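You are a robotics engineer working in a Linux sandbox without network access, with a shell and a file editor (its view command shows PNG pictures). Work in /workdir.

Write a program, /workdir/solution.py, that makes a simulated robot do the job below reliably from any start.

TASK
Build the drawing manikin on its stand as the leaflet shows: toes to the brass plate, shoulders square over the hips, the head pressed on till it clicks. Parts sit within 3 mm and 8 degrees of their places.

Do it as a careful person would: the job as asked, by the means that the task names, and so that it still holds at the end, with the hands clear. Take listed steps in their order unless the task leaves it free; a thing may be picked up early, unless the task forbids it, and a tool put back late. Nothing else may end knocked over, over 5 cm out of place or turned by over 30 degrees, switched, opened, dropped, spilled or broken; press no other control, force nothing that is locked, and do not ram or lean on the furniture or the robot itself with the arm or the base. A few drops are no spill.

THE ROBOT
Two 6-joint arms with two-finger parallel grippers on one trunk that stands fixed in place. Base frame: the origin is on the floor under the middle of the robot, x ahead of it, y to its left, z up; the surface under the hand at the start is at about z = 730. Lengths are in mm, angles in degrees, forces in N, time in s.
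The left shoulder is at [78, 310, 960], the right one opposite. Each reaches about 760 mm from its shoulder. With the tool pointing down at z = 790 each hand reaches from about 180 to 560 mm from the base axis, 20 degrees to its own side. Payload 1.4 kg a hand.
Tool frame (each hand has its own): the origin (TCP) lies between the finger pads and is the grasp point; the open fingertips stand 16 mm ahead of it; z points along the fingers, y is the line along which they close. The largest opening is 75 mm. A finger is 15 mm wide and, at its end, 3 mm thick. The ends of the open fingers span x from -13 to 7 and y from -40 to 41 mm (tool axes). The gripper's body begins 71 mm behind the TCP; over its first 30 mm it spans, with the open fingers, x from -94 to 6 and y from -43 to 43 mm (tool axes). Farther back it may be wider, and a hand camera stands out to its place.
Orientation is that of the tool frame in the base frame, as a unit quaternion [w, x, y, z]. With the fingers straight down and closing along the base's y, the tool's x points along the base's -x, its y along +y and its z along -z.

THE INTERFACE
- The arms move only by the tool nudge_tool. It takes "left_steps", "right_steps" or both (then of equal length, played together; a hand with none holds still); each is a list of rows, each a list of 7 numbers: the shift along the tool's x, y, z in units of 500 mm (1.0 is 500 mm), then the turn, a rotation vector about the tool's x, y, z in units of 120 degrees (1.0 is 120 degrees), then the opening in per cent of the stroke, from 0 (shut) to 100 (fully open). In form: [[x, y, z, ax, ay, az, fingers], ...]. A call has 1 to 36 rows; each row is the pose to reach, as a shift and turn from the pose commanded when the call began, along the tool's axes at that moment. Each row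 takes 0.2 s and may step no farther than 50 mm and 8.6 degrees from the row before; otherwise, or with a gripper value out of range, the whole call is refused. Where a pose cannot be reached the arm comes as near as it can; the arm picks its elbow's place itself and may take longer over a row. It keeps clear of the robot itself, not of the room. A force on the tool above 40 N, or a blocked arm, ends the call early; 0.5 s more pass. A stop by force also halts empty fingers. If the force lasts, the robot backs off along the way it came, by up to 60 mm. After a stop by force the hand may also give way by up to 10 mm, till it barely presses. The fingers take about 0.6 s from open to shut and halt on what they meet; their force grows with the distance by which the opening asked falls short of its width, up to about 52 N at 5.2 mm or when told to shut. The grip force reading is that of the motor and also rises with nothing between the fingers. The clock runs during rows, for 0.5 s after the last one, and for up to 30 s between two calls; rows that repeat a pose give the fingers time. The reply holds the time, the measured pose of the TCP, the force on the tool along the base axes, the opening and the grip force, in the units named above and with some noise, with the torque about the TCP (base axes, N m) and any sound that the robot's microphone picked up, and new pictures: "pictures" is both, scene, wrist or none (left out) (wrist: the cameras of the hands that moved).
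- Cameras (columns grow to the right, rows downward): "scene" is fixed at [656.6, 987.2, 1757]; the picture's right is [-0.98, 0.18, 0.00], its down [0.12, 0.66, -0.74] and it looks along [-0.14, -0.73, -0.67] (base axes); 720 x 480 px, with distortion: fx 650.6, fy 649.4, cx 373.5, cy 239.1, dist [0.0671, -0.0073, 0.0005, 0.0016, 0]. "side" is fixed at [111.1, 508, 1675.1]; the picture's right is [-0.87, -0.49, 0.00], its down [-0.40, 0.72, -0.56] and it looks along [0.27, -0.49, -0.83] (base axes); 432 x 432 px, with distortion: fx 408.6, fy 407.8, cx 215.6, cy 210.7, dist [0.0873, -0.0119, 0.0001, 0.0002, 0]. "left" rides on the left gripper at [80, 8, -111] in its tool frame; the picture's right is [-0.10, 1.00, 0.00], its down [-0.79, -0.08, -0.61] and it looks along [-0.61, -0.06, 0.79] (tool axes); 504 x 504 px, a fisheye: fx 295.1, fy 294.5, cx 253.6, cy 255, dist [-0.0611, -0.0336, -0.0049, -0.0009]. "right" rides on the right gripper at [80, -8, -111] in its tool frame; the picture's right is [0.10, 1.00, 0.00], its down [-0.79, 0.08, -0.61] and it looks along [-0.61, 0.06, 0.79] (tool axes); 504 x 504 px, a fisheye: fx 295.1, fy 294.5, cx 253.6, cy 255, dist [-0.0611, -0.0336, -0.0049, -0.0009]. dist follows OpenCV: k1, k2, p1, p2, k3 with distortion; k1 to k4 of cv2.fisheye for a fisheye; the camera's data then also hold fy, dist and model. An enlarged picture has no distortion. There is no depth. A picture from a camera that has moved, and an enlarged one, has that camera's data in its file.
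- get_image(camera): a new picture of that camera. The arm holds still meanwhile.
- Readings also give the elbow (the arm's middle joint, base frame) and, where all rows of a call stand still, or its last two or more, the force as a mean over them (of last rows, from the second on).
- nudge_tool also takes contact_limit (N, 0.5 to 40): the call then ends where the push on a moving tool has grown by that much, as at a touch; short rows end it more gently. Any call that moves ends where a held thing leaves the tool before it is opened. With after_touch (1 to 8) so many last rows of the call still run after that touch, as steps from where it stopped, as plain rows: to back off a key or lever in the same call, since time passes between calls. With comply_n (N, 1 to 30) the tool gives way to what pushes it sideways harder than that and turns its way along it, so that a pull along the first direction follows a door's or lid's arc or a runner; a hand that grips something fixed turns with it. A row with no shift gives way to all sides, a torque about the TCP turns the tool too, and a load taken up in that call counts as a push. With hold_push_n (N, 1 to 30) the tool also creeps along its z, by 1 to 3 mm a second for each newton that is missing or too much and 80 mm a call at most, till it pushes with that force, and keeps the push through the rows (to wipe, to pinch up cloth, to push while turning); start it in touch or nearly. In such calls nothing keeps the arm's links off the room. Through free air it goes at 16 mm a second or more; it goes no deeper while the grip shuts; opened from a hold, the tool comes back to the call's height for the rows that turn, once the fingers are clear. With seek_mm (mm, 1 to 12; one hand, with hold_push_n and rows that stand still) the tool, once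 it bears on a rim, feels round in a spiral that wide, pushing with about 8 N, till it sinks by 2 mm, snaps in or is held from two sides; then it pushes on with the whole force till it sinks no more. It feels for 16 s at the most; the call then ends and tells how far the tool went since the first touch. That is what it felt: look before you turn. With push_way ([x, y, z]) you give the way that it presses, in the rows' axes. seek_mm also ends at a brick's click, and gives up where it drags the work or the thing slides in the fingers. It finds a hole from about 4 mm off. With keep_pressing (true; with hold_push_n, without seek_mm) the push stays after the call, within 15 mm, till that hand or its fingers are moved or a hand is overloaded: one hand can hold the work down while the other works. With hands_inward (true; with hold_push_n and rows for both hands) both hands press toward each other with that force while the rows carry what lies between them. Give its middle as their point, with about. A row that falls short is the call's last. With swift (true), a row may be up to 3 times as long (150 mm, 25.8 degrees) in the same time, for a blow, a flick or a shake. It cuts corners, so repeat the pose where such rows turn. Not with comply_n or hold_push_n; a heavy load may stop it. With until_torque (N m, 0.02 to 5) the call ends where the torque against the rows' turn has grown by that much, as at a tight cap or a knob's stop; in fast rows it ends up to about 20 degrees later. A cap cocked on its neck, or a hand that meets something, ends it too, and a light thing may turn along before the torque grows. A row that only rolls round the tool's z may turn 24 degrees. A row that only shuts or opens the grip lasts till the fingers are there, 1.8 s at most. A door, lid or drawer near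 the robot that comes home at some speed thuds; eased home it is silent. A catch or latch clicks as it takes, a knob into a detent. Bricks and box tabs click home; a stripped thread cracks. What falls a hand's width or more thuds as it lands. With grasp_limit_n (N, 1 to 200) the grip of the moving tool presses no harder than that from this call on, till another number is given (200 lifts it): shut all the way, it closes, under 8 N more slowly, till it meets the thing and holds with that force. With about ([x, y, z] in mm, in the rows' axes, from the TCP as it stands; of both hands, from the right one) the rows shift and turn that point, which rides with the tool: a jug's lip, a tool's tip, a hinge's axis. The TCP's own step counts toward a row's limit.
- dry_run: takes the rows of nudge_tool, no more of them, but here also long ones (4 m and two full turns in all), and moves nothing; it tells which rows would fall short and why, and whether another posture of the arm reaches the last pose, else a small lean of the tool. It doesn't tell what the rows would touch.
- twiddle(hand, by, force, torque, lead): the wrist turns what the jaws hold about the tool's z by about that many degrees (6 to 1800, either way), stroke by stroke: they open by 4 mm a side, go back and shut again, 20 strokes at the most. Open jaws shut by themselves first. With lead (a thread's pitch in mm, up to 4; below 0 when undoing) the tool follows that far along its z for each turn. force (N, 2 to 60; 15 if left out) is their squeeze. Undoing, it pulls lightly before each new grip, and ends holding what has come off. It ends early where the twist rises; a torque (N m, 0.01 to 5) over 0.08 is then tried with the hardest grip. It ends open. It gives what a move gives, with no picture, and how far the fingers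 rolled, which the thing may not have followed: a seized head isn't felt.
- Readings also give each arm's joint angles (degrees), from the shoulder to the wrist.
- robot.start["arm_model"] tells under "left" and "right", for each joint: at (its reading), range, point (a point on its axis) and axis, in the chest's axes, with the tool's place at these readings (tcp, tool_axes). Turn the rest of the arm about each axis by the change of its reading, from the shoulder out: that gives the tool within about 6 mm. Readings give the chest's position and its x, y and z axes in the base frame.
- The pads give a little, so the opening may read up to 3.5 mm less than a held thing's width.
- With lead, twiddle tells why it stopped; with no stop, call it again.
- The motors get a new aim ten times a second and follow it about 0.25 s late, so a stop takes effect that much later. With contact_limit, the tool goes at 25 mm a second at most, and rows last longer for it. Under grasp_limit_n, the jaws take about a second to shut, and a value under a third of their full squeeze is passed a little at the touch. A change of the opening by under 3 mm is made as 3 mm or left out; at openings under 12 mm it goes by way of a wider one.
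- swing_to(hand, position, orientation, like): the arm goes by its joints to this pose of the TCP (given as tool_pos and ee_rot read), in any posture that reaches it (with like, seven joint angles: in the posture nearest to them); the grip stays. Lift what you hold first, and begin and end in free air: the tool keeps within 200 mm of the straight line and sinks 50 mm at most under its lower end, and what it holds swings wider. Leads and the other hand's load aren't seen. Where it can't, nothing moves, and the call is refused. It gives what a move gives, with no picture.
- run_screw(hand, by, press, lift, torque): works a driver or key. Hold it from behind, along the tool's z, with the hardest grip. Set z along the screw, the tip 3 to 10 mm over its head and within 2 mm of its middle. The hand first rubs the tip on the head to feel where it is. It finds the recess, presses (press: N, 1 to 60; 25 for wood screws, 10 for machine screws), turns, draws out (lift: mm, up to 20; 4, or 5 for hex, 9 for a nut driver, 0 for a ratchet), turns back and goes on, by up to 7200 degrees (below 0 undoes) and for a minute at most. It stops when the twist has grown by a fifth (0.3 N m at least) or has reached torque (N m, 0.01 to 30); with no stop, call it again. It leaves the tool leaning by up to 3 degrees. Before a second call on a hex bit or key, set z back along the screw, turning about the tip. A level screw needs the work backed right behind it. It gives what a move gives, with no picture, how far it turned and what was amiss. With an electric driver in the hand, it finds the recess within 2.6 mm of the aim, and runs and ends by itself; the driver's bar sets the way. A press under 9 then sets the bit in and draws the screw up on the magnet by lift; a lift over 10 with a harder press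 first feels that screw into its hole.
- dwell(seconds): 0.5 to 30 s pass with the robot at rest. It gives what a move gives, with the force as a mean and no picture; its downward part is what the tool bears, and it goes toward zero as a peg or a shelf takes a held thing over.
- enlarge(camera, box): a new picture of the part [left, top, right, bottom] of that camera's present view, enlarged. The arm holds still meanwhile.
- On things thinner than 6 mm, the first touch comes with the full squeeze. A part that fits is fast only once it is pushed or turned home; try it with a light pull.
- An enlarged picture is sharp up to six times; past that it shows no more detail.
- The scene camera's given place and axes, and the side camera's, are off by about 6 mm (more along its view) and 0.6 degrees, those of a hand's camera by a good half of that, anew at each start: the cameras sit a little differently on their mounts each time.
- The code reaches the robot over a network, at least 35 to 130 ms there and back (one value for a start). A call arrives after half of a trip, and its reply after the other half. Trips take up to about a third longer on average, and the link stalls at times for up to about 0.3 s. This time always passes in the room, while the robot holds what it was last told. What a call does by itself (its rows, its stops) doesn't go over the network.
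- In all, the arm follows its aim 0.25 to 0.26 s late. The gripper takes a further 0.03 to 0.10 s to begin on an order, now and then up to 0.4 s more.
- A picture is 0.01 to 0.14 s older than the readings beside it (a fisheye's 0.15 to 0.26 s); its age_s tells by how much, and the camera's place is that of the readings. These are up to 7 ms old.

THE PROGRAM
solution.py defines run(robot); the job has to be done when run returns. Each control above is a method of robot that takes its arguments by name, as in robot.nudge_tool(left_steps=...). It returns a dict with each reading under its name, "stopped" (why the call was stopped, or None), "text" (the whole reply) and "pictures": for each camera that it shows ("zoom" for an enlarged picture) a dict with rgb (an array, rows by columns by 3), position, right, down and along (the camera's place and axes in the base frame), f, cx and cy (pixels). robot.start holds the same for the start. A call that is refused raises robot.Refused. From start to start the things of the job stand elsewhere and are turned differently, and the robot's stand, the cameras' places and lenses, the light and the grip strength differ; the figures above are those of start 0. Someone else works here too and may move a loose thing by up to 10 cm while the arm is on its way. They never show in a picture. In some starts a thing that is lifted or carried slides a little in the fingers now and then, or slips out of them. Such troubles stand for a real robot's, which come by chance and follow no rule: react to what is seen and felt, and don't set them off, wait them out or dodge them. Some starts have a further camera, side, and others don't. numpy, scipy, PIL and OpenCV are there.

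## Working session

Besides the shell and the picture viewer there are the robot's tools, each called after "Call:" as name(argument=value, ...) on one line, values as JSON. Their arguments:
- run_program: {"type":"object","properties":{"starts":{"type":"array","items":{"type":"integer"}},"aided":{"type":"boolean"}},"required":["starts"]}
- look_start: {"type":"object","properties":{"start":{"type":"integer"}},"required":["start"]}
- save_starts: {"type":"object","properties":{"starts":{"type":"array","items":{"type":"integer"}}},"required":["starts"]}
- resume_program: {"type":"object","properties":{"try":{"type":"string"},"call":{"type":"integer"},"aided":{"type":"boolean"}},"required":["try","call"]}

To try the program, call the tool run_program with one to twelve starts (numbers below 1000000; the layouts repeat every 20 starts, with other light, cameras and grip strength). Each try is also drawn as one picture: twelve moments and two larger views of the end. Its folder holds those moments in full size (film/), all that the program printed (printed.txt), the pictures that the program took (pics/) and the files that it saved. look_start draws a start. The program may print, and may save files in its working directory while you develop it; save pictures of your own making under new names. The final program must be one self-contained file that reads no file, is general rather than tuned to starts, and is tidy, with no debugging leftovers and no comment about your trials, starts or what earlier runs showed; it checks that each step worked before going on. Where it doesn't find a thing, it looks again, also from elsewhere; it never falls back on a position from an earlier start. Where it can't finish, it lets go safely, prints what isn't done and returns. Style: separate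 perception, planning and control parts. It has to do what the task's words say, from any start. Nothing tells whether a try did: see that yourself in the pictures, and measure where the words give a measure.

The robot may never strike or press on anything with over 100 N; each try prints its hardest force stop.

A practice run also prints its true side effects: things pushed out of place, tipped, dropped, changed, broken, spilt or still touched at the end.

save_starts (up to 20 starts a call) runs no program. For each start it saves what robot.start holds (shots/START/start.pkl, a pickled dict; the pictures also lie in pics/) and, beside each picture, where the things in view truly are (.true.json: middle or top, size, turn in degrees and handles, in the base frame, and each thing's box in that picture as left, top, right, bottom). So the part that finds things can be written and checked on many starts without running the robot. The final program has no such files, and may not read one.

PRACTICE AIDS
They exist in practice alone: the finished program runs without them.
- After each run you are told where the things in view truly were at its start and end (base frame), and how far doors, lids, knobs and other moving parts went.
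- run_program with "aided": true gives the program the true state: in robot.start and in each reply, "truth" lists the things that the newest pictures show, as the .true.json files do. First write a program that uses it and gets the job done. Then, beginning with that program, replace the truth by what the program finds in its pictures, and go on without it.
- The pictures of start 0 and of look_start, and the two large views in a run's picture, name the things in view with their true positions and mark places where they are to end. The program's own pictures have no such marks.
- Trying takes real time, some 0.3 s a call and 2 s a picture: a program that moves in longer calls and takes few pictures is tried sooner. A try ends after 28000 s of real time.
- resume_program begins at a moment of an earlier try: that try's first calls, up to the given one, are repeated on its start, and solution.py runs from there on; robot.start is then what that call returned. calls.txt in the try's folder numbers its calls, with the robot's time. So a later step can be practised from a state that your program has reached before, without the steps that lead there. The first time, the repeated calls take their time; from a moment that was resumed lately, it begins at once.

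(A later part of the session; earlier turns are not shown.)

```bash
cd /workdir && cat src/h_job.py
```

```text
# ======================================================================================
# Control 2: looking, and the job step by step.
# ======================================================================================


def outline(part):
    return apply(part.pose, part.shape.points)


class Eyes:
    """Takes pictures with the hands' cameras and brings the world up to date with them."""

    def __init__(self, world, arms, slots):
        self.world, self.belief, self.arms, self.slots = world, world.belief, arms, slots

    def missing(self):
        """The kinds of which the leaflet needs more than have been found."""
        known = [part.kind for part in self.world.parts]
        needed = [slot.kind for slot in self.slots]
        return {kind for kind in needed if known.count(kind) < needed.count(kind)}

    def glance(self, hand):
        """A whole picture from one hand, which tells where that hand truly is."""
        view = self.arms[hand].picture()
        held = [each.held for each in self.world.hands]
        for stand in self.world.loose(STAND):
            if self.belief.doubt(stand, hand.camera)[:3].max() > 6:
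                self.belief.fit([view], [stand])
        self.belief.fit([view], [part for part in self.world.parts if part not in held] + hand.fingers)
        return view

    def discover(self, hand, fallen):
        """Looks for the missing things from where the hand is, also for fallen ones if so told."""
        view = self.glance(hand)
        for material, kinds in ((WALNUT, [STAND]), (WOOD, PARTS)):
            if not self.missing() & set(kinds):
                continue
            search = Search(self.world, view, fallen)
            tried = []
            for guesses in sorted((search.guesses(kinds, pixel) for pixel in search.seeds(material)),
                                  key=lambda guesses: -guesses[0][0]):
                best, kind, rest = guesses[0]
                points = apply(self.world.board.pose @ rest, kind.shape.points)
                if (any(score > max(best - 0.2, 0.33) and each in self.missing() for score, each, _ in guesses)
                        and all(norm(points.mean(0) - place) > 22 for place in tried)):
                    tried.append(points.mean(0))
                    self.identify(hand, kinds, points, fallen)

    def identify(self, hand, kinds, points, fallen):
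        """Tells from an enlarged picture what is about these points, and takes it in if it is missing."""
        view = self.arms[hand].picture(points, margin=22)
        pixel = view.lens.project(apply(inv(hand.camera.pose), (points.min(0) + points.max(0)) / 2))
        found = recognise(self.world, view, Search(self.world, view, fallen).guesses(kinds, pixel))
        if found and found[0] in self.missing():
            part = self.world.add(*found, FOUND)
            self.belief.fit([view], [part])
            self.world.displace(part)

    def survey(self, least=0, fallen=False):
        """Goes from lookout to lookout, to so many at least, until nothing is missing."""
        for count, (place, yaw, pitch) in enumerate(LOOKOUTS):
            for hand, arm in self.arms.items():
                if count < least or self.missing():
                    lookout = frame(np.multiply(place, (1, hand.outward, 1))) @ attitude(yaw * hand.outward, pitch)
                    with contextlib.suppress(Trouble):
                        arm.travel(hand.solve(lookout, hand.home)[0])
                        self.discover(hand, fallen)
        for hand, arm in self.arms.items():
            arm.travel(hand.home)

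    def refit(self, part, views, doubt):
        """Fits a part anew, allowing for that much of an unseen motion, or else for more; tells how well it matches."""
        saved = found = self.belief.save()
        best = 0.0
        for scale in (1, 3, 8):
            self.belief.blur(part, part.unsure(doubt * scale))
            score = self.belief.fit(views, self.world.parts)[part]
            if score > max(best, 0.4) + 0.08:
                best, found = score, self.belief.save()
            self.belief.restore(saved)
            if best > 0.82:
                break
        self.belief.restore(found)
        return best

    def measure(self, part, hands, doubt, around=np.zeros((0, 3))):
        """Finds a part anew in enlarged pictures; one that seems to have slid in the fingers, in whole ones first."""
        def closely():
            for hand in hands:
                self.belief.blur(hand.tool, TOOL_PLAY * 0.4)
            return self.refit(part, [self.arms[hand].picture(np.r_[outline(part), around]) for hand in hands], doubt)

        score = closely()
        if score < 0.7 and any(hand.held is part for hand in hands):
            saved = self.belief.save()
            self.refit(part, [self.arms[hand].picture() for hand in hands], IN_HAND * 2)
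            if closely() > score:
                return
            self.belief.restore(saved)
        if not score:
            raise Trouble(f"the {part.kind.name} is not where it was")

    def measure_at(self, slot, part, doubt):
        """Finds a part together with the top of what it is to rest on; tells its shift and turn from its place."""
        for other in self.slots[1:]:
            if other.part and other.part is not part:
                self.belief.blur(other.part, other.part.unsure(JOSTLED))
        below = apply(slot.target(), [(x, y, -45) for x in (-25, 25) for y in (-25, 25)])
        self.measure(part, self.world.hands, doubt, below)
        return slot.error(part)

    def inspect(self, slots):
        """Looks at some filled slots from two sides; tells those whose parts are not seen to sit."""
        spot, sight = np.mean([outline(slot.part).mean(0) for slot in slots], 0), None
        for hand, arm in self.arms.items():
            arm.travel(plan_watch(self.world, hand, spot, sight, ignore=self.world.parts))
            self.glance(hand)
            sight = spot - origin(hand.camera.pose)
        faulty = list(slots)
        for slot in slots:
            with contextlib.suppress(Trouble):
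                if sits(self.measure_at(slot, slot.part, JOSTLED)):
                    faulty.remove(slot)
        return faulty


class Builder:
    def __init__(self, robot):
        self.world = World(robot.start)
        self.belief = self.world.belief
        self.arms = {hand: Arm(robot, self.world, hand) for hand in self.world.hands}
        self.stand, self.slots = leaflet()
        self.eyes = Eyes(self.world, self.arms, [self.stand] + self.slots)
        self.ways_out = {}  # for a hand that is at work, the straight move that frees it
        self.part = None  # the part that is on its way
        for hand in self.world.hands:
            self.belief.fit([hand.view(robot.start["pictures"][hand.side])], hand.fingers)

    def holder(self):
        return next((hand for hand in self.world.hands if hand.held), None)

    # ---- Taking a part ----

    def fetch(self, slot, roundabout):
        """Picks up a part for the slot, if allowed by way of a handier pose; tells which hand holds it."""
        if not self.world.loose(slot.kind):
            self.eyes.survey(fallen=True)
        if not self.world.loose(slot.kind):
            raise Trouble(f"no {slot.kind.name} is to be seen")
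        place = origin(slot.ideal())
        part = self.part = min(self.world.loose(slot.kind), key=lambda each: norm(origin(each.pose) - place))
        try:
            hand, stance = plan_mounting(self.world, part, part.pose, slot)
        except Trouble:
            if not roundabout:
                raise
            pose, hand, stance = plan_detour(self.world, part, slot)
            self.pick(hand, part, stance)
            self.set_down(hand, pose)
            hand, stance = plan_mounting(self.world, part, part.pose, slot)
        self.pick(hand, part, stance)
        return hand

    def pick(self, hand, part, stance):
        arm = self.arms[hand]
        leeway = [3, 2, 1.2] if tilt(part.pose) > FALLEN else [2, 1.3, 2.5]

        def grasp(share=0.0):
            return part.pose @ frame(stance.way * share) @ stance.grasp

        def excess():
            return norm(origin(inv(grasp()) @ hand.tool.pose) / leeway)

        arm.grip(stance.opening)
        arm.travel(hand.solve(grasp(1), stance.joints)[0])
        self.eyes.glance(hand)
        self.eyes.measure(part, [hand], ON_BOARD * 2)
        self.ways_out[hand] = part.pose[:3, :3] @ stance.way
        arm.slide(grasp(0.25))
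        arm.slide(grasp(0.04), 6)
        for enough in np.linspace(1, 1.6, 8):
            arm.steady()
            self.eyes.measure(part, [hand], ON_BOARD * 0.5)
            if excess() <= enough:
                break
            if excess() > 3.5:
                arm.slide(grasp(), 6)
            else:
                arm.creep(np.zeros(3), origin(between(grasp(), hand.tool.pose, 0.5 / excess())), across=0.4)
        else:
            raise Trouble(f"the fingers do not come to stand around the {part.kind.name}")
        self.take_hold(hand, part, stance.width)
        self.ways_out[hand] = LIFT * Z
        self.back_out(hand)
        self.eyes.measure(part, [hand], IN_HAND)

    def take_hold(self, hand, part, width):
        arm = self.arms[hand]
        arm.grip(0, grasp_limit_n=min(part.kind.squeeze, 20))
        if hand.width < EMPTY or abs(hand.width + 1 - width) > 5:
            raise Trouble(f"the fingers did not close on the {part.kind.name} as they should")
        arm.grip(0, grasp_limit_n=part.kind.squeeze)
        rest = inv(hand.tool.pose) @ part.pose
        rest = moved(Y, -apply(rest, origin(inv(rest)) * Z)[1]) @ rest
        self.belief.hang(part, hand.tool, rest, part.unsure(IN_HAND))
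        hand.held = part

    # ---- Leaving it on the board ----

    def settle_on(self, hand, goal, lift):
        """Chooses how the held part is to be turned about its axis at the goal; tells the hand's stance there."""
        part = hand.held
        spin, stance = plan_placing(self.world, hand, goal, lift)
        self.belief.hang(part, hand.tool, inv(hand.tool.pose) @ part.pose @ turned(Z, -spin), part.unsure(IN_HAND))
        return stance

    def set_down(self, hand, pose):
        arm, part, board = self.arms[hand], hand.held, self.world.board
        stance = self.settle_on(hand, pose, LIFT * Z)
        rest = inv(board.pose) @ pose
        arm.travel(hand.solve(hand.tool_for(moved(Z, LIFT) @ pose), stance.joints)[0])
        self.eyes.glance(hand)
        self.ways_out[hand] = LIFT * Z
        for height in (8, 2, -2):
            arm.slide(hand.tool_for(board.pose @ moved(Z, height) @ rest), 6)
        arm.grip(stance.opening)
        hand.held = None
        self.ways_out[hand] = pose[:3, :3] @ stance.way
        aside = difference(rest, inv(board.pose) @ part.pose)[:2]
        part.parent, part.rest = board, frame((*aside, 0)) @ rest
        self.belief.fade(part, part.unsure(ON_BOARD))
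        self.eyes.measure(part, [hand], ON_BOARD)
        self.withdraw()

    def put_away(self):
        """Leaves what a hand still holds on a free place of the board."""
        hand = self.holder()
        for pose in free_poses(self.world, hand.held) if hand else ():
            with contextlib.suppress(Trouble):
                self.set_down(hand, pose)
            if hand.held is None:
                break

    # ---- Putting it on ----

    def bring(self, hand, slot):
        """Carries the held part to over its pin, where the other hand watches it from the side."""
        part, other, goal = hand.held, self.world.other(hand), slot.ideal()
        try:
            stance = self.settle_on(hand, goal, slot.approach())
        except Trouble:
            self.put_away()
            raise
        hover = plan_hover(hand, hand.tool_for(goal, slot.pin + HOVER), stance.joints)
        spot = origin(goal @ moved(Z, slot.pin))
        sight = spot - origin(hand.tool_for(goal, slot.pin) @ hand.camera.rest)
        self.arms[other].travel(plan_watch(self.world, other, spot, sight, (hover, hand.width, hand.carried()),
                                           [part] + [below.part for below, _ in slot.seats]))
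        self.eyes.glance(other)
        self.arms[hand].travel(hover)
        return stance

    def engage(self, hand, slot):
        """Lines the socket up with the pin and lowers it until the pin is in."""
        arm, part = self.arms[hand], hand.held
        doubt, most_turn = IN_HAND, 2 if len(slot.seats) > 1 else 5
        for _ in range(30):
            arm.steady()
            error = self.eyes.measure_at(slot, part, doubt)
            doubt = IN_HAND * 0.4
            target = slot.target()
            gap, aside, axis = error[2] - slot.pin, norm(error[:2]), target[:3, 2]
            self.ways_out[hand] = axis * (HOVER - gap)
            if gap < -1.2 and aside < 1.6:
                return
            if gap < 0.8 and aside > 1.1:
                arm.slide(moved(axis, 6 - gap) @ hand.tool.pose, 6)
            elif norm(origin(target) - origin(slot.ideal())) > 14:
                raise Trouble("the manikin is pushed aside")
            elif gap > 10 or aside > 4 or (gap > 0.8 and (norm(error[3:5]) > 2.5 or abs(error[5]) > most_turn)):
                arm.slide(hand.tool_for(target, slot.pin + 6), 6)
            else:
                goal = origin(target @ moved(Z, slot.pin + (1.8 if aside > 0.55 and gap > 0 else -3)))
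                arm.creep(origin(inv(hand.tool.pose) @ part.pose), goal, axis)
        raise Trouble(f"the {slot.name} does not go onto its pin")

    def lower(self, hand, slot):
        """Slides the held part down its pin."""
        for height in (0.5, -1.5, -3.5):
            self.arms[hand].slide(hand.tool_for(slot.ideal(), height), 4)
            error = self.eyes.measure_at(slot, hand.held, IN_HAND * 0.5)
            if error[2] < 1.5 and abs(error[5]) < 3:
                return

    def press_home(self, hand, slot):
        """Presses the held part down, harder and harder, until it clicks or the arm can do no more."""
        arm, part = self.arms[hand], hand.held
        place = slot.ideal()
        with contextlib.suppress(Trouble):
            for force in (4, 8, 11, 13, 15, 16):
                tool = hand.tool_for(place, origin(inv(place) @ part.pose)[2])
                text = arm.press(tool, origin(inv(hand.tool.pose) @ part.pose), -force * place[:3, 2])["text"]
                if "snap" in text or "click" in text:
                    break
            arm.press(hand.tool.pose, np.zeros(3), np.zeros(3))
        arm.steady()
        self.eyes.measure_at(slot, part, IN_HAND)

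    def let_go(self, hand, slot, stance):
        """Opens the fingers, and tells how far the part then is from its place."""
        part, carrier = self.part, slot.carrier()
        height = max(slot.error(part)[2], 0)
        self.arms[hand].grip(stance.opening)
        hand.held = None
        self.ways_out[hand] = slot.ideal()[:3, :3] @ stance.way
        rest = inv(carrier.pose) @ slot.target() @ moved(Z, min(height, 14) / 2)
        self.belief.hang(part, carrier, rest, part.unsure(LET_GO))
        return self.eyes.measure_at(slot, part, LET_GO * 0.5)

    def mount(self, hand, slot):
        """Puts the held part on, and takes it again while it does not sit well."""
        part = hand.held
        stance = self.bring(hand, slot)
        self.engage(hand, slot)
        for again in range(4):
            with contextlib.suppress(Trouble):
                if again:
                    self.take_hold(hand, part, stance.width)
                    self.eyes.measure_at(slot, part, IN_HAND)
                (self.press_home if slot.kind is HEAD else self.lower)(hand, slot)
            if hand.held and slot.error(part)[2] > slot.pin - 1.5:
                raise Trouble(f"the {slot.name} has missed its pin")
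            if sits(self.let_go(hand, slot, stance), 0.55):
                break
        slot.part, self.part = part, None

    # ---- The job ----

    def back_out(self, hand):
        self.arms[hand].slide(frame(self.ways_out[hand]) @ hand.tool.pose)
        del self.ways_out[hand]

    def withdraw(self):
        """Frees the hands and brings the empty ones back to their resting places."""
        for hand in list(self.ways_out):
            self.back_out(hand)
        for hand in sorted(self.world.hands, key=lambda each: -origin(each.tool.pose)[0]):
            if hand.held is None:
                self.arms[hand].travel(hand.home)

    def recover(self):
        """Keeps a part that is still in the fingers; one that is not will have to be found again."""
        for hand, arm in self.arms.items():
            if hand.held:
                arm.grip(0)
                if hand.width < EMPTY:
                    hand.held = None
            if hand.held is None and arm.fingers == 0:
                arm.grip(min(hand.width + 22, STROKE))
        if self.part and not self.holder():
            self.world.forget(self.part)
            self.part = None
        self.withdraw()
        if self.holder():
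            self.eyes.measure(self.part, [self.holder()], IN_HAND * 2)

    def fill(self, slot):
        for attempt in range(6):
            try:
                if attempt == 3:
                    self.clear_hands()
                if attempt:
                    self.recover()
                if slot.part is None:
                    self.mount(self.holder() or self.fetch(slot, roundabout=attempt > 0), slot)
                self.withdraw()
                return
            except Trouble as trouble:
                print(f"{slot.name}: {trouble}")
        raise Trouble(f"the {slot.name} could not be put on")

    def build(self):
        """Builds the manikin; tells the slots whose parts do not sit in the end."""
        self.eyes.survey(least=4)
        if self.eyes.missing():
            self.eyes.survey(fallen=True)
        if STAND in self.eyes.missing():
            raise Trouble("the stand is not to be seen")
        self.stand.part = self.world.loose(STAND)[0]
        self.world.fence()
        for slot in self.slots:
            self.fill(slot)
        return [slot for group in (self.slots[:4], self.slots[4:8], self.slots[8:]) for slot in self.eyes.inspect(group)]

    def clear_hands(self):
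        """Leaves nothing in the fingers, and the hands clear."""
        for step in (self.recover, self.put_away, self.withdraw):
            try:
                step()
            except Trouble as trouble:
                print(f"Clearing the hands: {trouble}")


def run(robot):
    builder = Builder(robot)
    try:
        undone = builder.build()
    except Trouble as trouble:
        print(f"Stopped: {trouble}.")
        undone = [slot for slot in builder.slots if slot.part is None]
    builder.clear_hands()
    print("Not done: " + ", ".join(slot.name for slot in undone) if undone else "The manikin is built.")
```

```bash
cd /workdir && cat src/c_vision.py src/e_world.py
```

```text
# ======================================================================================
# Perception 1: finding the outlines of known shapes in a picture.
# ======================================================================================


def chroma(rgb):
    """How warm and how red a colour is, whatever its brightness."""
    log = np.log(rgb + 4)
    return np.stack([log[..., 0] - log[..., 2], log[..., 0] - log[..., 1]], -1)


def sample(image, uv):
    flat = np.ascontiguousarray(uv.reshape(len(uv), -1, 2), np.float32)
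    out = cv2.remap(image, flat, None, cv2.INTER_LINEAR, borderMode=cv2.BORDER_REPLICATE)
    return out.reshape(uv.shape[:-1] + image.shape[2:])


def camera_frame(picture):
    T = frame(picture["position"])
    T[:3, :3] = Rotation.from_matrix(np.c_[picture["right"], picture["down"], picture["along"]]).as_matrix()
    return T


class Lens:
    def __init__(self, picture):
        self.focal = np.array([picture["f"], picture.get("fy", picture["f"])])
        self.centre = np.array([picture["cx"], picture["cy"]])
        self.fisheye = np.asarray(picture["dist"]) if picture.get("model") == "fisheye" else None
        self.size = np.array(picture["rgb"].shape[1::-1])

    def bend(self, angle):
        return angle * np.polyval(np.r_[self.fisheye[::-1], 1], angle ** 2)

    def project(self, points):
        """Pixels of points in the camera's frame."""
        if self.fisheye is None:
            flat = points[..., :2] / np.maximum(points[..., 2:], 1e-3)
        else:
            off = np.maximum(norm(points[..., :2]), 1e-9)
            flat = points[..., :2] * (self.bend(np.minimum(np.arctan2(off, points[..., 2]), 1.25)) / off)[..., None]
        return flat * self.focal + self.centre

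    def ray(self, uv):
        """The direction in which a pixel looks."""
        flat = (uv - self.centre) / self.focal
        if self.fisheye is not None:
            angles = np.linspace(0, 1.25, 100)
            flat = unit(flat) * np.tan(np.interp(norm(flat), self.bend(angles), angles))
        return np.r_[flat, 1]

    def sees(self, uv, margin=4):
        inside = ((uv > margin) & (uv < self.size - 1 - margin)).all(-1)
        if self.fisheye is not None:
            inside &= norm(uv - self.centre) < 0.92 * self.focal[0] - margin
        return inside


class View:
    """A picture, the camera that took it, and how much each pixel looks like each material."""

    def __init__(self, picture, camera, grey):
        self.lens, self.camera = Lens(picture), camera
        self.rgb = cv2.GaussianBlur(picture["rgb"].astype(np.float32), (0, 0), 0.7)
        smooth = cv2.GaussianBlur(self.rgb, (0, 0), 0.8)
        warm, red = np.moveaxis(chroma(smooth) - np.float32(grey), -1, 0)
        hue = red - 0.39 * warm
        self.looks = {
            WOOD: ramp(warm, 0.18, 0.45) * ramp(hue, 0.13, 0.06) * ramp(hue, -0.17, -0.11),
            WALNUT: ramp(warm, 0.0, 0.2) * ramp(hue - 0.04 * warm, -0.01, 0.04),
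            BRASS: ramp(warm, 0.3, 0.5) * ramp(hue, -0.02, -0.1),
            DARK: -1.5 * np.log(np.minimum(smooth.mean(-1), 130) + 4),
        }


class Contour:
    """Points of one body's visible outline, in its own frame and in the picture, with outward normals."""

    def __init__(self, view, body, material, point, uv, normal):
        self.view, self.body = view, body
        self.material, self.point, self.uv, self.normal = material, point, uv, normal

    def motion(self):
        """The points' pixels now, and how far they go along their normals as the body moves."""
        T = inv(self.view.camera.pose) @ self.body.pose
        seen = apply(T, self.point)
        uv = self.view.lens.project(seen)
        slope = np.stack([((self.view.lens.project(seen + d) - uv) * self.normal).sum(1)
                          for d in np.eye(3) * 0.01], 1) / 0.01 @ T[:3, :3]
        return uv, np.c_[slope, np.cross(self.point, slope) * RAD]

    def best_shift(self, reach):
        """The shift in the picture that lays the outline best on the edges of its materials."""
        pick = np.linspace(0, len(self.uv) - 1, min(len(self.uv), 200)).astype(int)
        material, uv, normal = self.material[pick], self.uv[pick], self.normal[pick]
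        step = max(1.5, reach / 14)
        ticks = np.arange(-np.ceil(reach / step), np.ceil(reach / step) + 1) * step
        shifts = np.stack(np.meshgrid(ticks, ticks), -1).reshape(-1, 2)
        score = np.zeros(len(shifts))
        gap = 1.5 + step
        for kind in set(material) & set(self.view.looks):
            image = cv2.GaussianBlur(self.view.looks[kind], (0, 0), 0.5 * step)
            rows = material == kind
            at = uv[rows, None] + shifts
            edge = sample(image, at - gap * normal[rows, None]) - sample(image, at + gap * normal[rows, None])
            score += (edge * self.view.lens.sees(at, 0)).sum(0)
        score = (score + 1) * (1 - 0.2 * (norm(shifts) / reach) ** 2)
        return shifts[score.argmax()]

    def seek(self, reach, shift=(0, 0)):
        """Finds where along each normal the material ends, and how clear that edge is (0 to 1)."""
        view, normal, half = self.view, self.normal, 4
        steps = np.arange(-reach - half, reach + half + 1)
        line = (self.uv + shift)[:, None] + steps[None, :, None] * normal[:, None]
        lines = [line + side * (normal[:, ::-1] * [1, -1])[:, None] for side in (-1.2, 0, 1.2)]
        colour = sum(sample(view.rgb, part) for part in lines) / 3
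        look = np.zeros(colour.shape[:2])
        for kind in set(self.material) & set(view.looks):
            rows = self.material == kind
            look[rows] = sum(sample(view.looks[kind], part[rows]) for part in lines) / 3
        width = 2 * reach + 1
        inside = sum(look[:, i:i + width] for i in range(half - 1)) / (half - 1)
        outside = sum(look[:, i:i + width] for i in range(half + 2, 2 * half + 1)) / (half - 1)
        shade = ramp(colour.mean(-1), 42, 24)
        inside = np.maximum(inside, 0.42 * shade[:, 1:1 + width])
        inside[self.material == STEEL] = 0.42
        jump = norm(colour[:, half + 1:half + 1 + width] - colour[:, half - 1:half - 1 + width])
        jump /= jump.max(1, keepdims=True) + 1e-6
        offsets = steps[half:-half]
        best = ((inside - outside) * (0.5 + 0.5 * jump) * (1 - 0.3 * (offsets / (reach + 1)) ** 2)).argmax(1)
        rows = np.arange(len(best))
        near = colour[rows[:, None], best[:, None] + np.arange(2 * half + 1)]
        contrast = near[:, -2:].mean(1) - near[:, :2].mean(1)
        slope = np.maximum((np.diff(near, axis=1) * unit(contrast)[:, None]).sum(-1), 0) ** 2
        fine = slope @ (np.arange(2 * half) - half + 0.5) / (slope.sum(1) + 1e-9)
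        self.reach = reach
        self.merged = (np.minimum(inside, outside)[:, reach] > 0.5) | (shade.min(1) > 0.5)
        self.edge = self.uv + shift + (offsets[best] + fine)[:, None] * normal
        self.clear = (ramp((inside - outside)[rows, best], 0.25, 0.6) * ramp(norm(contrast), 5, 14)
                      * view.lens.sees(self.edge))


def hull(uv):
    return cv2.convexHull(np.round(uv * 8).astype(np.int32))


def paint(view, bodies):
    """What each pixel should show (8 times the body's index plus the material, or -1), and about how far off.

    Pins and the stand count as farther than they are, and the grippers as nearer, to be hidden or hide in doubt.
    """
    lens = view.lens
    labels = np.full(lens.size[::-1], -1, np.int16)
    depths = np.full(lens.size[::-1], 1e6, np.float32)
    cells = []
    for index, body in enumerate(bodies):
        points = apply(inv(view.camera.pose) @ body.pose, body.shape.points)
        uv = np.clip(lens.project(points), -2e4, 2e4)
        ahead = points[:, 2] > 0.2 * norm(points)
        if not ahead.any() or (uv[ahead].max(0) < 0).any() or (uv[ahead].min(0) > lens.size).any():
            continue
        for start, stop, material in body.shape.cells:
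            if ahead[start:stop].all():
                depth = norm(points[start:stop].mean(0)) + {WALNUT: 90, STEEL: 30, DARK: -22}.get(material, 0)
                cells.append((depth, index * 8 + material, hull(uv[start:stop])))
    for depth, label, corners in sorted(cells, key=lambda cell: -cell[0]):
        cv2.fillConvexPoly(labels, corners, label, shift=3)
        cv2.fillConvexPoly(depths, corners, float(depth), shift=3)
    return labels, depths


def contours(view, bodies, wanted, spacing=4.0):
    """The outlines of the wanted bodies, less what is hidden or stands before the same material."""
    lens = view.lens
    labels, depths = paint(view, bodies)
    fringe = cv2.dilate(np.uint8(labels % 8 == DARK), np.ones((int(lens.focal[0] / 30) | 1,) * 2, np.uint8))
    found = []
    for index in np.flatnonzero(np.bincount(labels[labels >= 0] // 8)):
        body = bodies[index]
        if body not in wanted:
            continue
        material, point, at, normal = rim(body.shape, inv(view.camera.pose) @ body.pose, lens, spacing)
        inner, outer, farther = (tuple(np.clip(np.round(at + step * normal), 0, lens.size - 1).astype(int).T[::-1])
                                 for step in (-1.5, 2.5, 5))
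        keep = lens.sees(at, 6) & (labels[inner] == index * 8 + material) & ((material != STEEL) | (fringe[inner] == 0))
        for beyond in (outer, farther):
            keep &= (depths[beyond] > depths[inner]) & ((labels[beyond] < 0) | (labels[beyond] % 8 != material))
        keep &= (labels[outer] // 8 != index) | (material == BRASS) | (material == STEEL)
        if keep.sum() >= 6:
            found.append(Contour(view, body, material[keep], point[keep], at[keep], normal[keep]))
    return found


def rim(shape, T, lens, spacing):
    """Evenly spaced points on the edges at which a shape turns away from the camera."""
    points = apply(T, shape.points)
    uv, ahead = np.clip(lens.project(points), -2e4, 2e4), points[:, 2] > 0.2 * norm(points)
    facing = ((origin(inv(T)) - shape.centres) * shape.normals).sum(1) > 0
    edge = np.flatnonzero((facing[shape.sides[:, 0]] != facing[shape.sides[:, 1]]) & ahead[shape.edges].all(1))
    ends = shape.edges[edge]
    length = np.minimum(norm(uv[ends[:, 1]] - uv[ends[:, 0]]), 1500) + 1e-6
    total = np.cumsum(length)
    spots = np.arange(spacing / 2, length.sum(), spacing)
    which = np.minimum(np.searchsorted(total, spots), len(edge) - 1)
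    share = (1 - (total[which] - spots) / length[which])[:, None]
    edge, ends = edge[which], ends[which]
    start, stop = shape.points[ends[:, 0]], shape.points[ends[:, 1]]
    point = start + (stop - start) * share
    at = lens.project(apply(T, point))
    normal = unit(lens.project(apply(T, point + 0.01 * (stop - start))) - at)[:, ::-1] * [1, -1]
    outward = lens.project(apply(T, point + 0.1 * shape.normals[shape.sides[edge]].sum(1))) - at
    return shape.materials[edge], point, at, normal * np.sign((normal * outward).sum(1))[:, None]


# ======================================================================================
# Perception 3: the things on the board, and the search for those not yet known.
# ======================================================================================


class World:
    """All that the program knows of the robot and of the parts."""

    def __init__(self, start):
        self.belief = Belief()
        self.hands = [Hand(self.belief, start, side) for side in ("left", "right")]
        self.board = self.belief.add(Node(None, moved(Z, 738)), [0, 0, 8, 0, 0, 0])
        self.parts, self.pegs = [], np.zeros((0, 3))
        self.low, self.high = np.full(2, -np.inf), np.full(2, np.inf)

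    def other(self, hand):
        return self.hands[hand is self.hands[0]]

    def loose(self, kind):
        return [part for part in self.parts if part.kind is kind and part.parent is self.board]

    def add(self, kind, rest, doubt):
        part = Part(kind, self.board, rest)
        self.parts.append(self.belief.add(part, part.unsure(doubt)))
        return part

    def forget(self, part):
        self.parts.remove(part)
        self.belief.remove(part)

    def fence(self):
        """Marks out the parts' area; behind it stands the leaflet, and beside it may stand other things."""
        places = np.array([origin(part.pose) for part in self.parts])
        self.pegs = np.array([origin(part.pose @ moved(Z, 10)) for part in self.parts if part.kind is not WAIST])
        self.low, self.high = places[:, :2].min(0), places[:, :2].max(0)

    def displace(self, newcomer):
        """Forgets the loose parts that were thought to be where this one is."""
        skin = cKDTree(apply(newcomer.pose, newcomer.shape.skin))
        for part in [part for kind in PARTS for part in self.loose(kind) if part is not newcomer]:
            if np.mean(skin.query(apply(part.pose, part.shape.skin))[0] < 4) > 0.25:
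                self.forget(part)


class Search:
    """Lays silhouettes over those pixels of a view that no known body accounts for."""

    def __init__(self, world, view, fallen):
        self.view, self.camera, self.fallen = view, inv(world.board.pose) @ view.camera.pose, fallen
        free = cv2.dilate(np.uint8(paint(view, world.belief.bodies)[0] >= 0), np.ones((3, 3), np.uint8)) == 0
        cross = cv2.getStructuringElement(cv2.MORPH_CROSS, (3, 3))
        self.signs = {material: np.float32((view.looks[material] + cv2.dilate(view.looks[material], cross) - 1) * free)
                      for material in (WOOD, WALNUT, BRASS)}

    def seeds(self, material):
        """Pixels spread along the middles of the patches of a material."""
        depth = cv2.distanceTransform(np.uint8(self.signs[material] > 0), cv2.DIST_L2, 3)
        seeds = []
        while depth.max() > 3.5:
            pixel = cv2.minMaxLoc(depth)[3]
            cv2.circle(depth, pixel, int(max(14, 1.5 * depth.max())), 0, -1)
            if self.view.lens.sees(np.array(pixel), 50) and self.within_reach(self.beneath(pixel, 25)):
                seeds.append(np.array(pixel, float))
        return seeds

    def within_reach(self, point):
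        return norm(point - origin(self.camera)) < 480 and point[0] > 200 and norm(point[:2]) < 720

    def beneath(self, pixel, height):
        """The point that a pixel shows, if that is so high over the board."""
        eye, ray = origin(self.camera), self.camera[:3, :3] @ self.view.lens.ray(np.array(pixel, float))
        return eye + ray * (height - eye[2]) / min(ray[2], -0.05)

    def settle(self, shape, rest, pixel, reach):
        """Sets a shape down under a pixel and shifts it to where it fits best: score, pose and pixel."""
        middle = apply(rest, shape.middle)
        rest = frame(self.beneath(pixel, middle[2]) - middle) @ rest
        points = apply(inv(self.camera) @ rest, shape.points)
        uv = self.view.lens.project(points)
        scale = 1.25 * norm(points.mean(0)) / self.view.lens.focal[0]
        uv = uv * scale
        corner = uv.min(0) - 6
        size = np.minimum(uv.max(0) - corner + 6, 300).astype(int)
        crop = np.c_[np.eye(2) * scale, reach - corner]
        scores, weights = [], []
        for material in {cell[2] for cell in shape.cells} - {STEEL}:
            mask = np.zeros(size[::-1], np.uint8)
            for start, stop, _ in (cell for cell in shape.cells if cell[2] == material):
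                cv2.fillConvexPoly(mask, hull(uv[start:stop] - corner), 1, shift=3)
            disc = cv2.getStructuringElement(cv2.MORPH_ELLIPSE, (7, 7))
            zones = (mask, 0.25), (mask - cv2.erode(mask, disc), 0.25), (cv2.dilate(mask, disc) - mask, -0.5)
            template = sum(zone * (weight / max(zone.sum(), 1)) for zone, weight in zones)
            window = cv2.warpAffine(self.signs[material], crop, tuple(size + 2 * reach))
            scores.append(cv2.matchTemplate(window, np.float32(template), cv2.TM_CCORR))
            weights.append(np.sqrt(mask.sum() + 1))
        _, score, _, at = cv2.minMaxLoc(np.average(scores, 0, weights))
        pixel = pixel + (np.array(at) - reach) / scale
        return score, frame(self.beneath(pixel, middle[2]) - apply(rest, shape.middle)) @ rest, pixel

    def guesses(self, kinds, pixel):
        """Ways to explain the patch at a pixel, two at most for a kind: score, kind and pose, the likeliest first."""
        found = []
        for kind in kinds:
            reach = int(max(26, kind.shape.points[:, 1].max()))
            rests = [*kind.standing(20), *(kind.lying(15) if self.fallen and kind in PARTS else [])]
            anchor = pixel
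            for _ in range(2):
                rough = sorted((self.settle(kind.shape, rest, anchor, reach) for rest in rests), key=lambda fit: -fit[0])
                anchor = rough[0][2]
            unlike = [fit for fit in rough if norm(difference(fit[1], rough[0][1])[3:]) > 75]
            for _, rest, at in rough[:1] + unlike[:1]:
                score, rest, _ = self.settle(kind.shape, rest, at, 3)
                found.append((score, kind, rest))
        return sorted(found, key=lambda guess: -guess[0])


def recognise(world, view, guesses):
    """The kind and the pose of what an enlarged picture shows, if one of the guesses clearly fits best."""
    saved, trials = world.belief.save(), []
    for score, kind, rest in guesses[:4]:
        if score > max(guesses[0][0] - 0.15, 0.45):
            part = world.add(kind, rest, FOUND)
            matched = world.belief.fit([view], [part])[part]
            trials.append((matched + score, kind, rest, apply(inv(view.camera.pose) @ part.pose, kind.shape.skin)))
            world.forget(part)
            world.belief.restore(saved)
    if not trials:
        return None
    best, kind, rest, skin = max(trials, key=lambda trial: trial[0])
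    rivals = [merit for merit, other, _, points in trials
              if other is not kind or cKDTree(skin).query(points)[0].max() > 6]
    return (kind, rest) if best > max(rivals + [1.25]) + 0.1 else None
```

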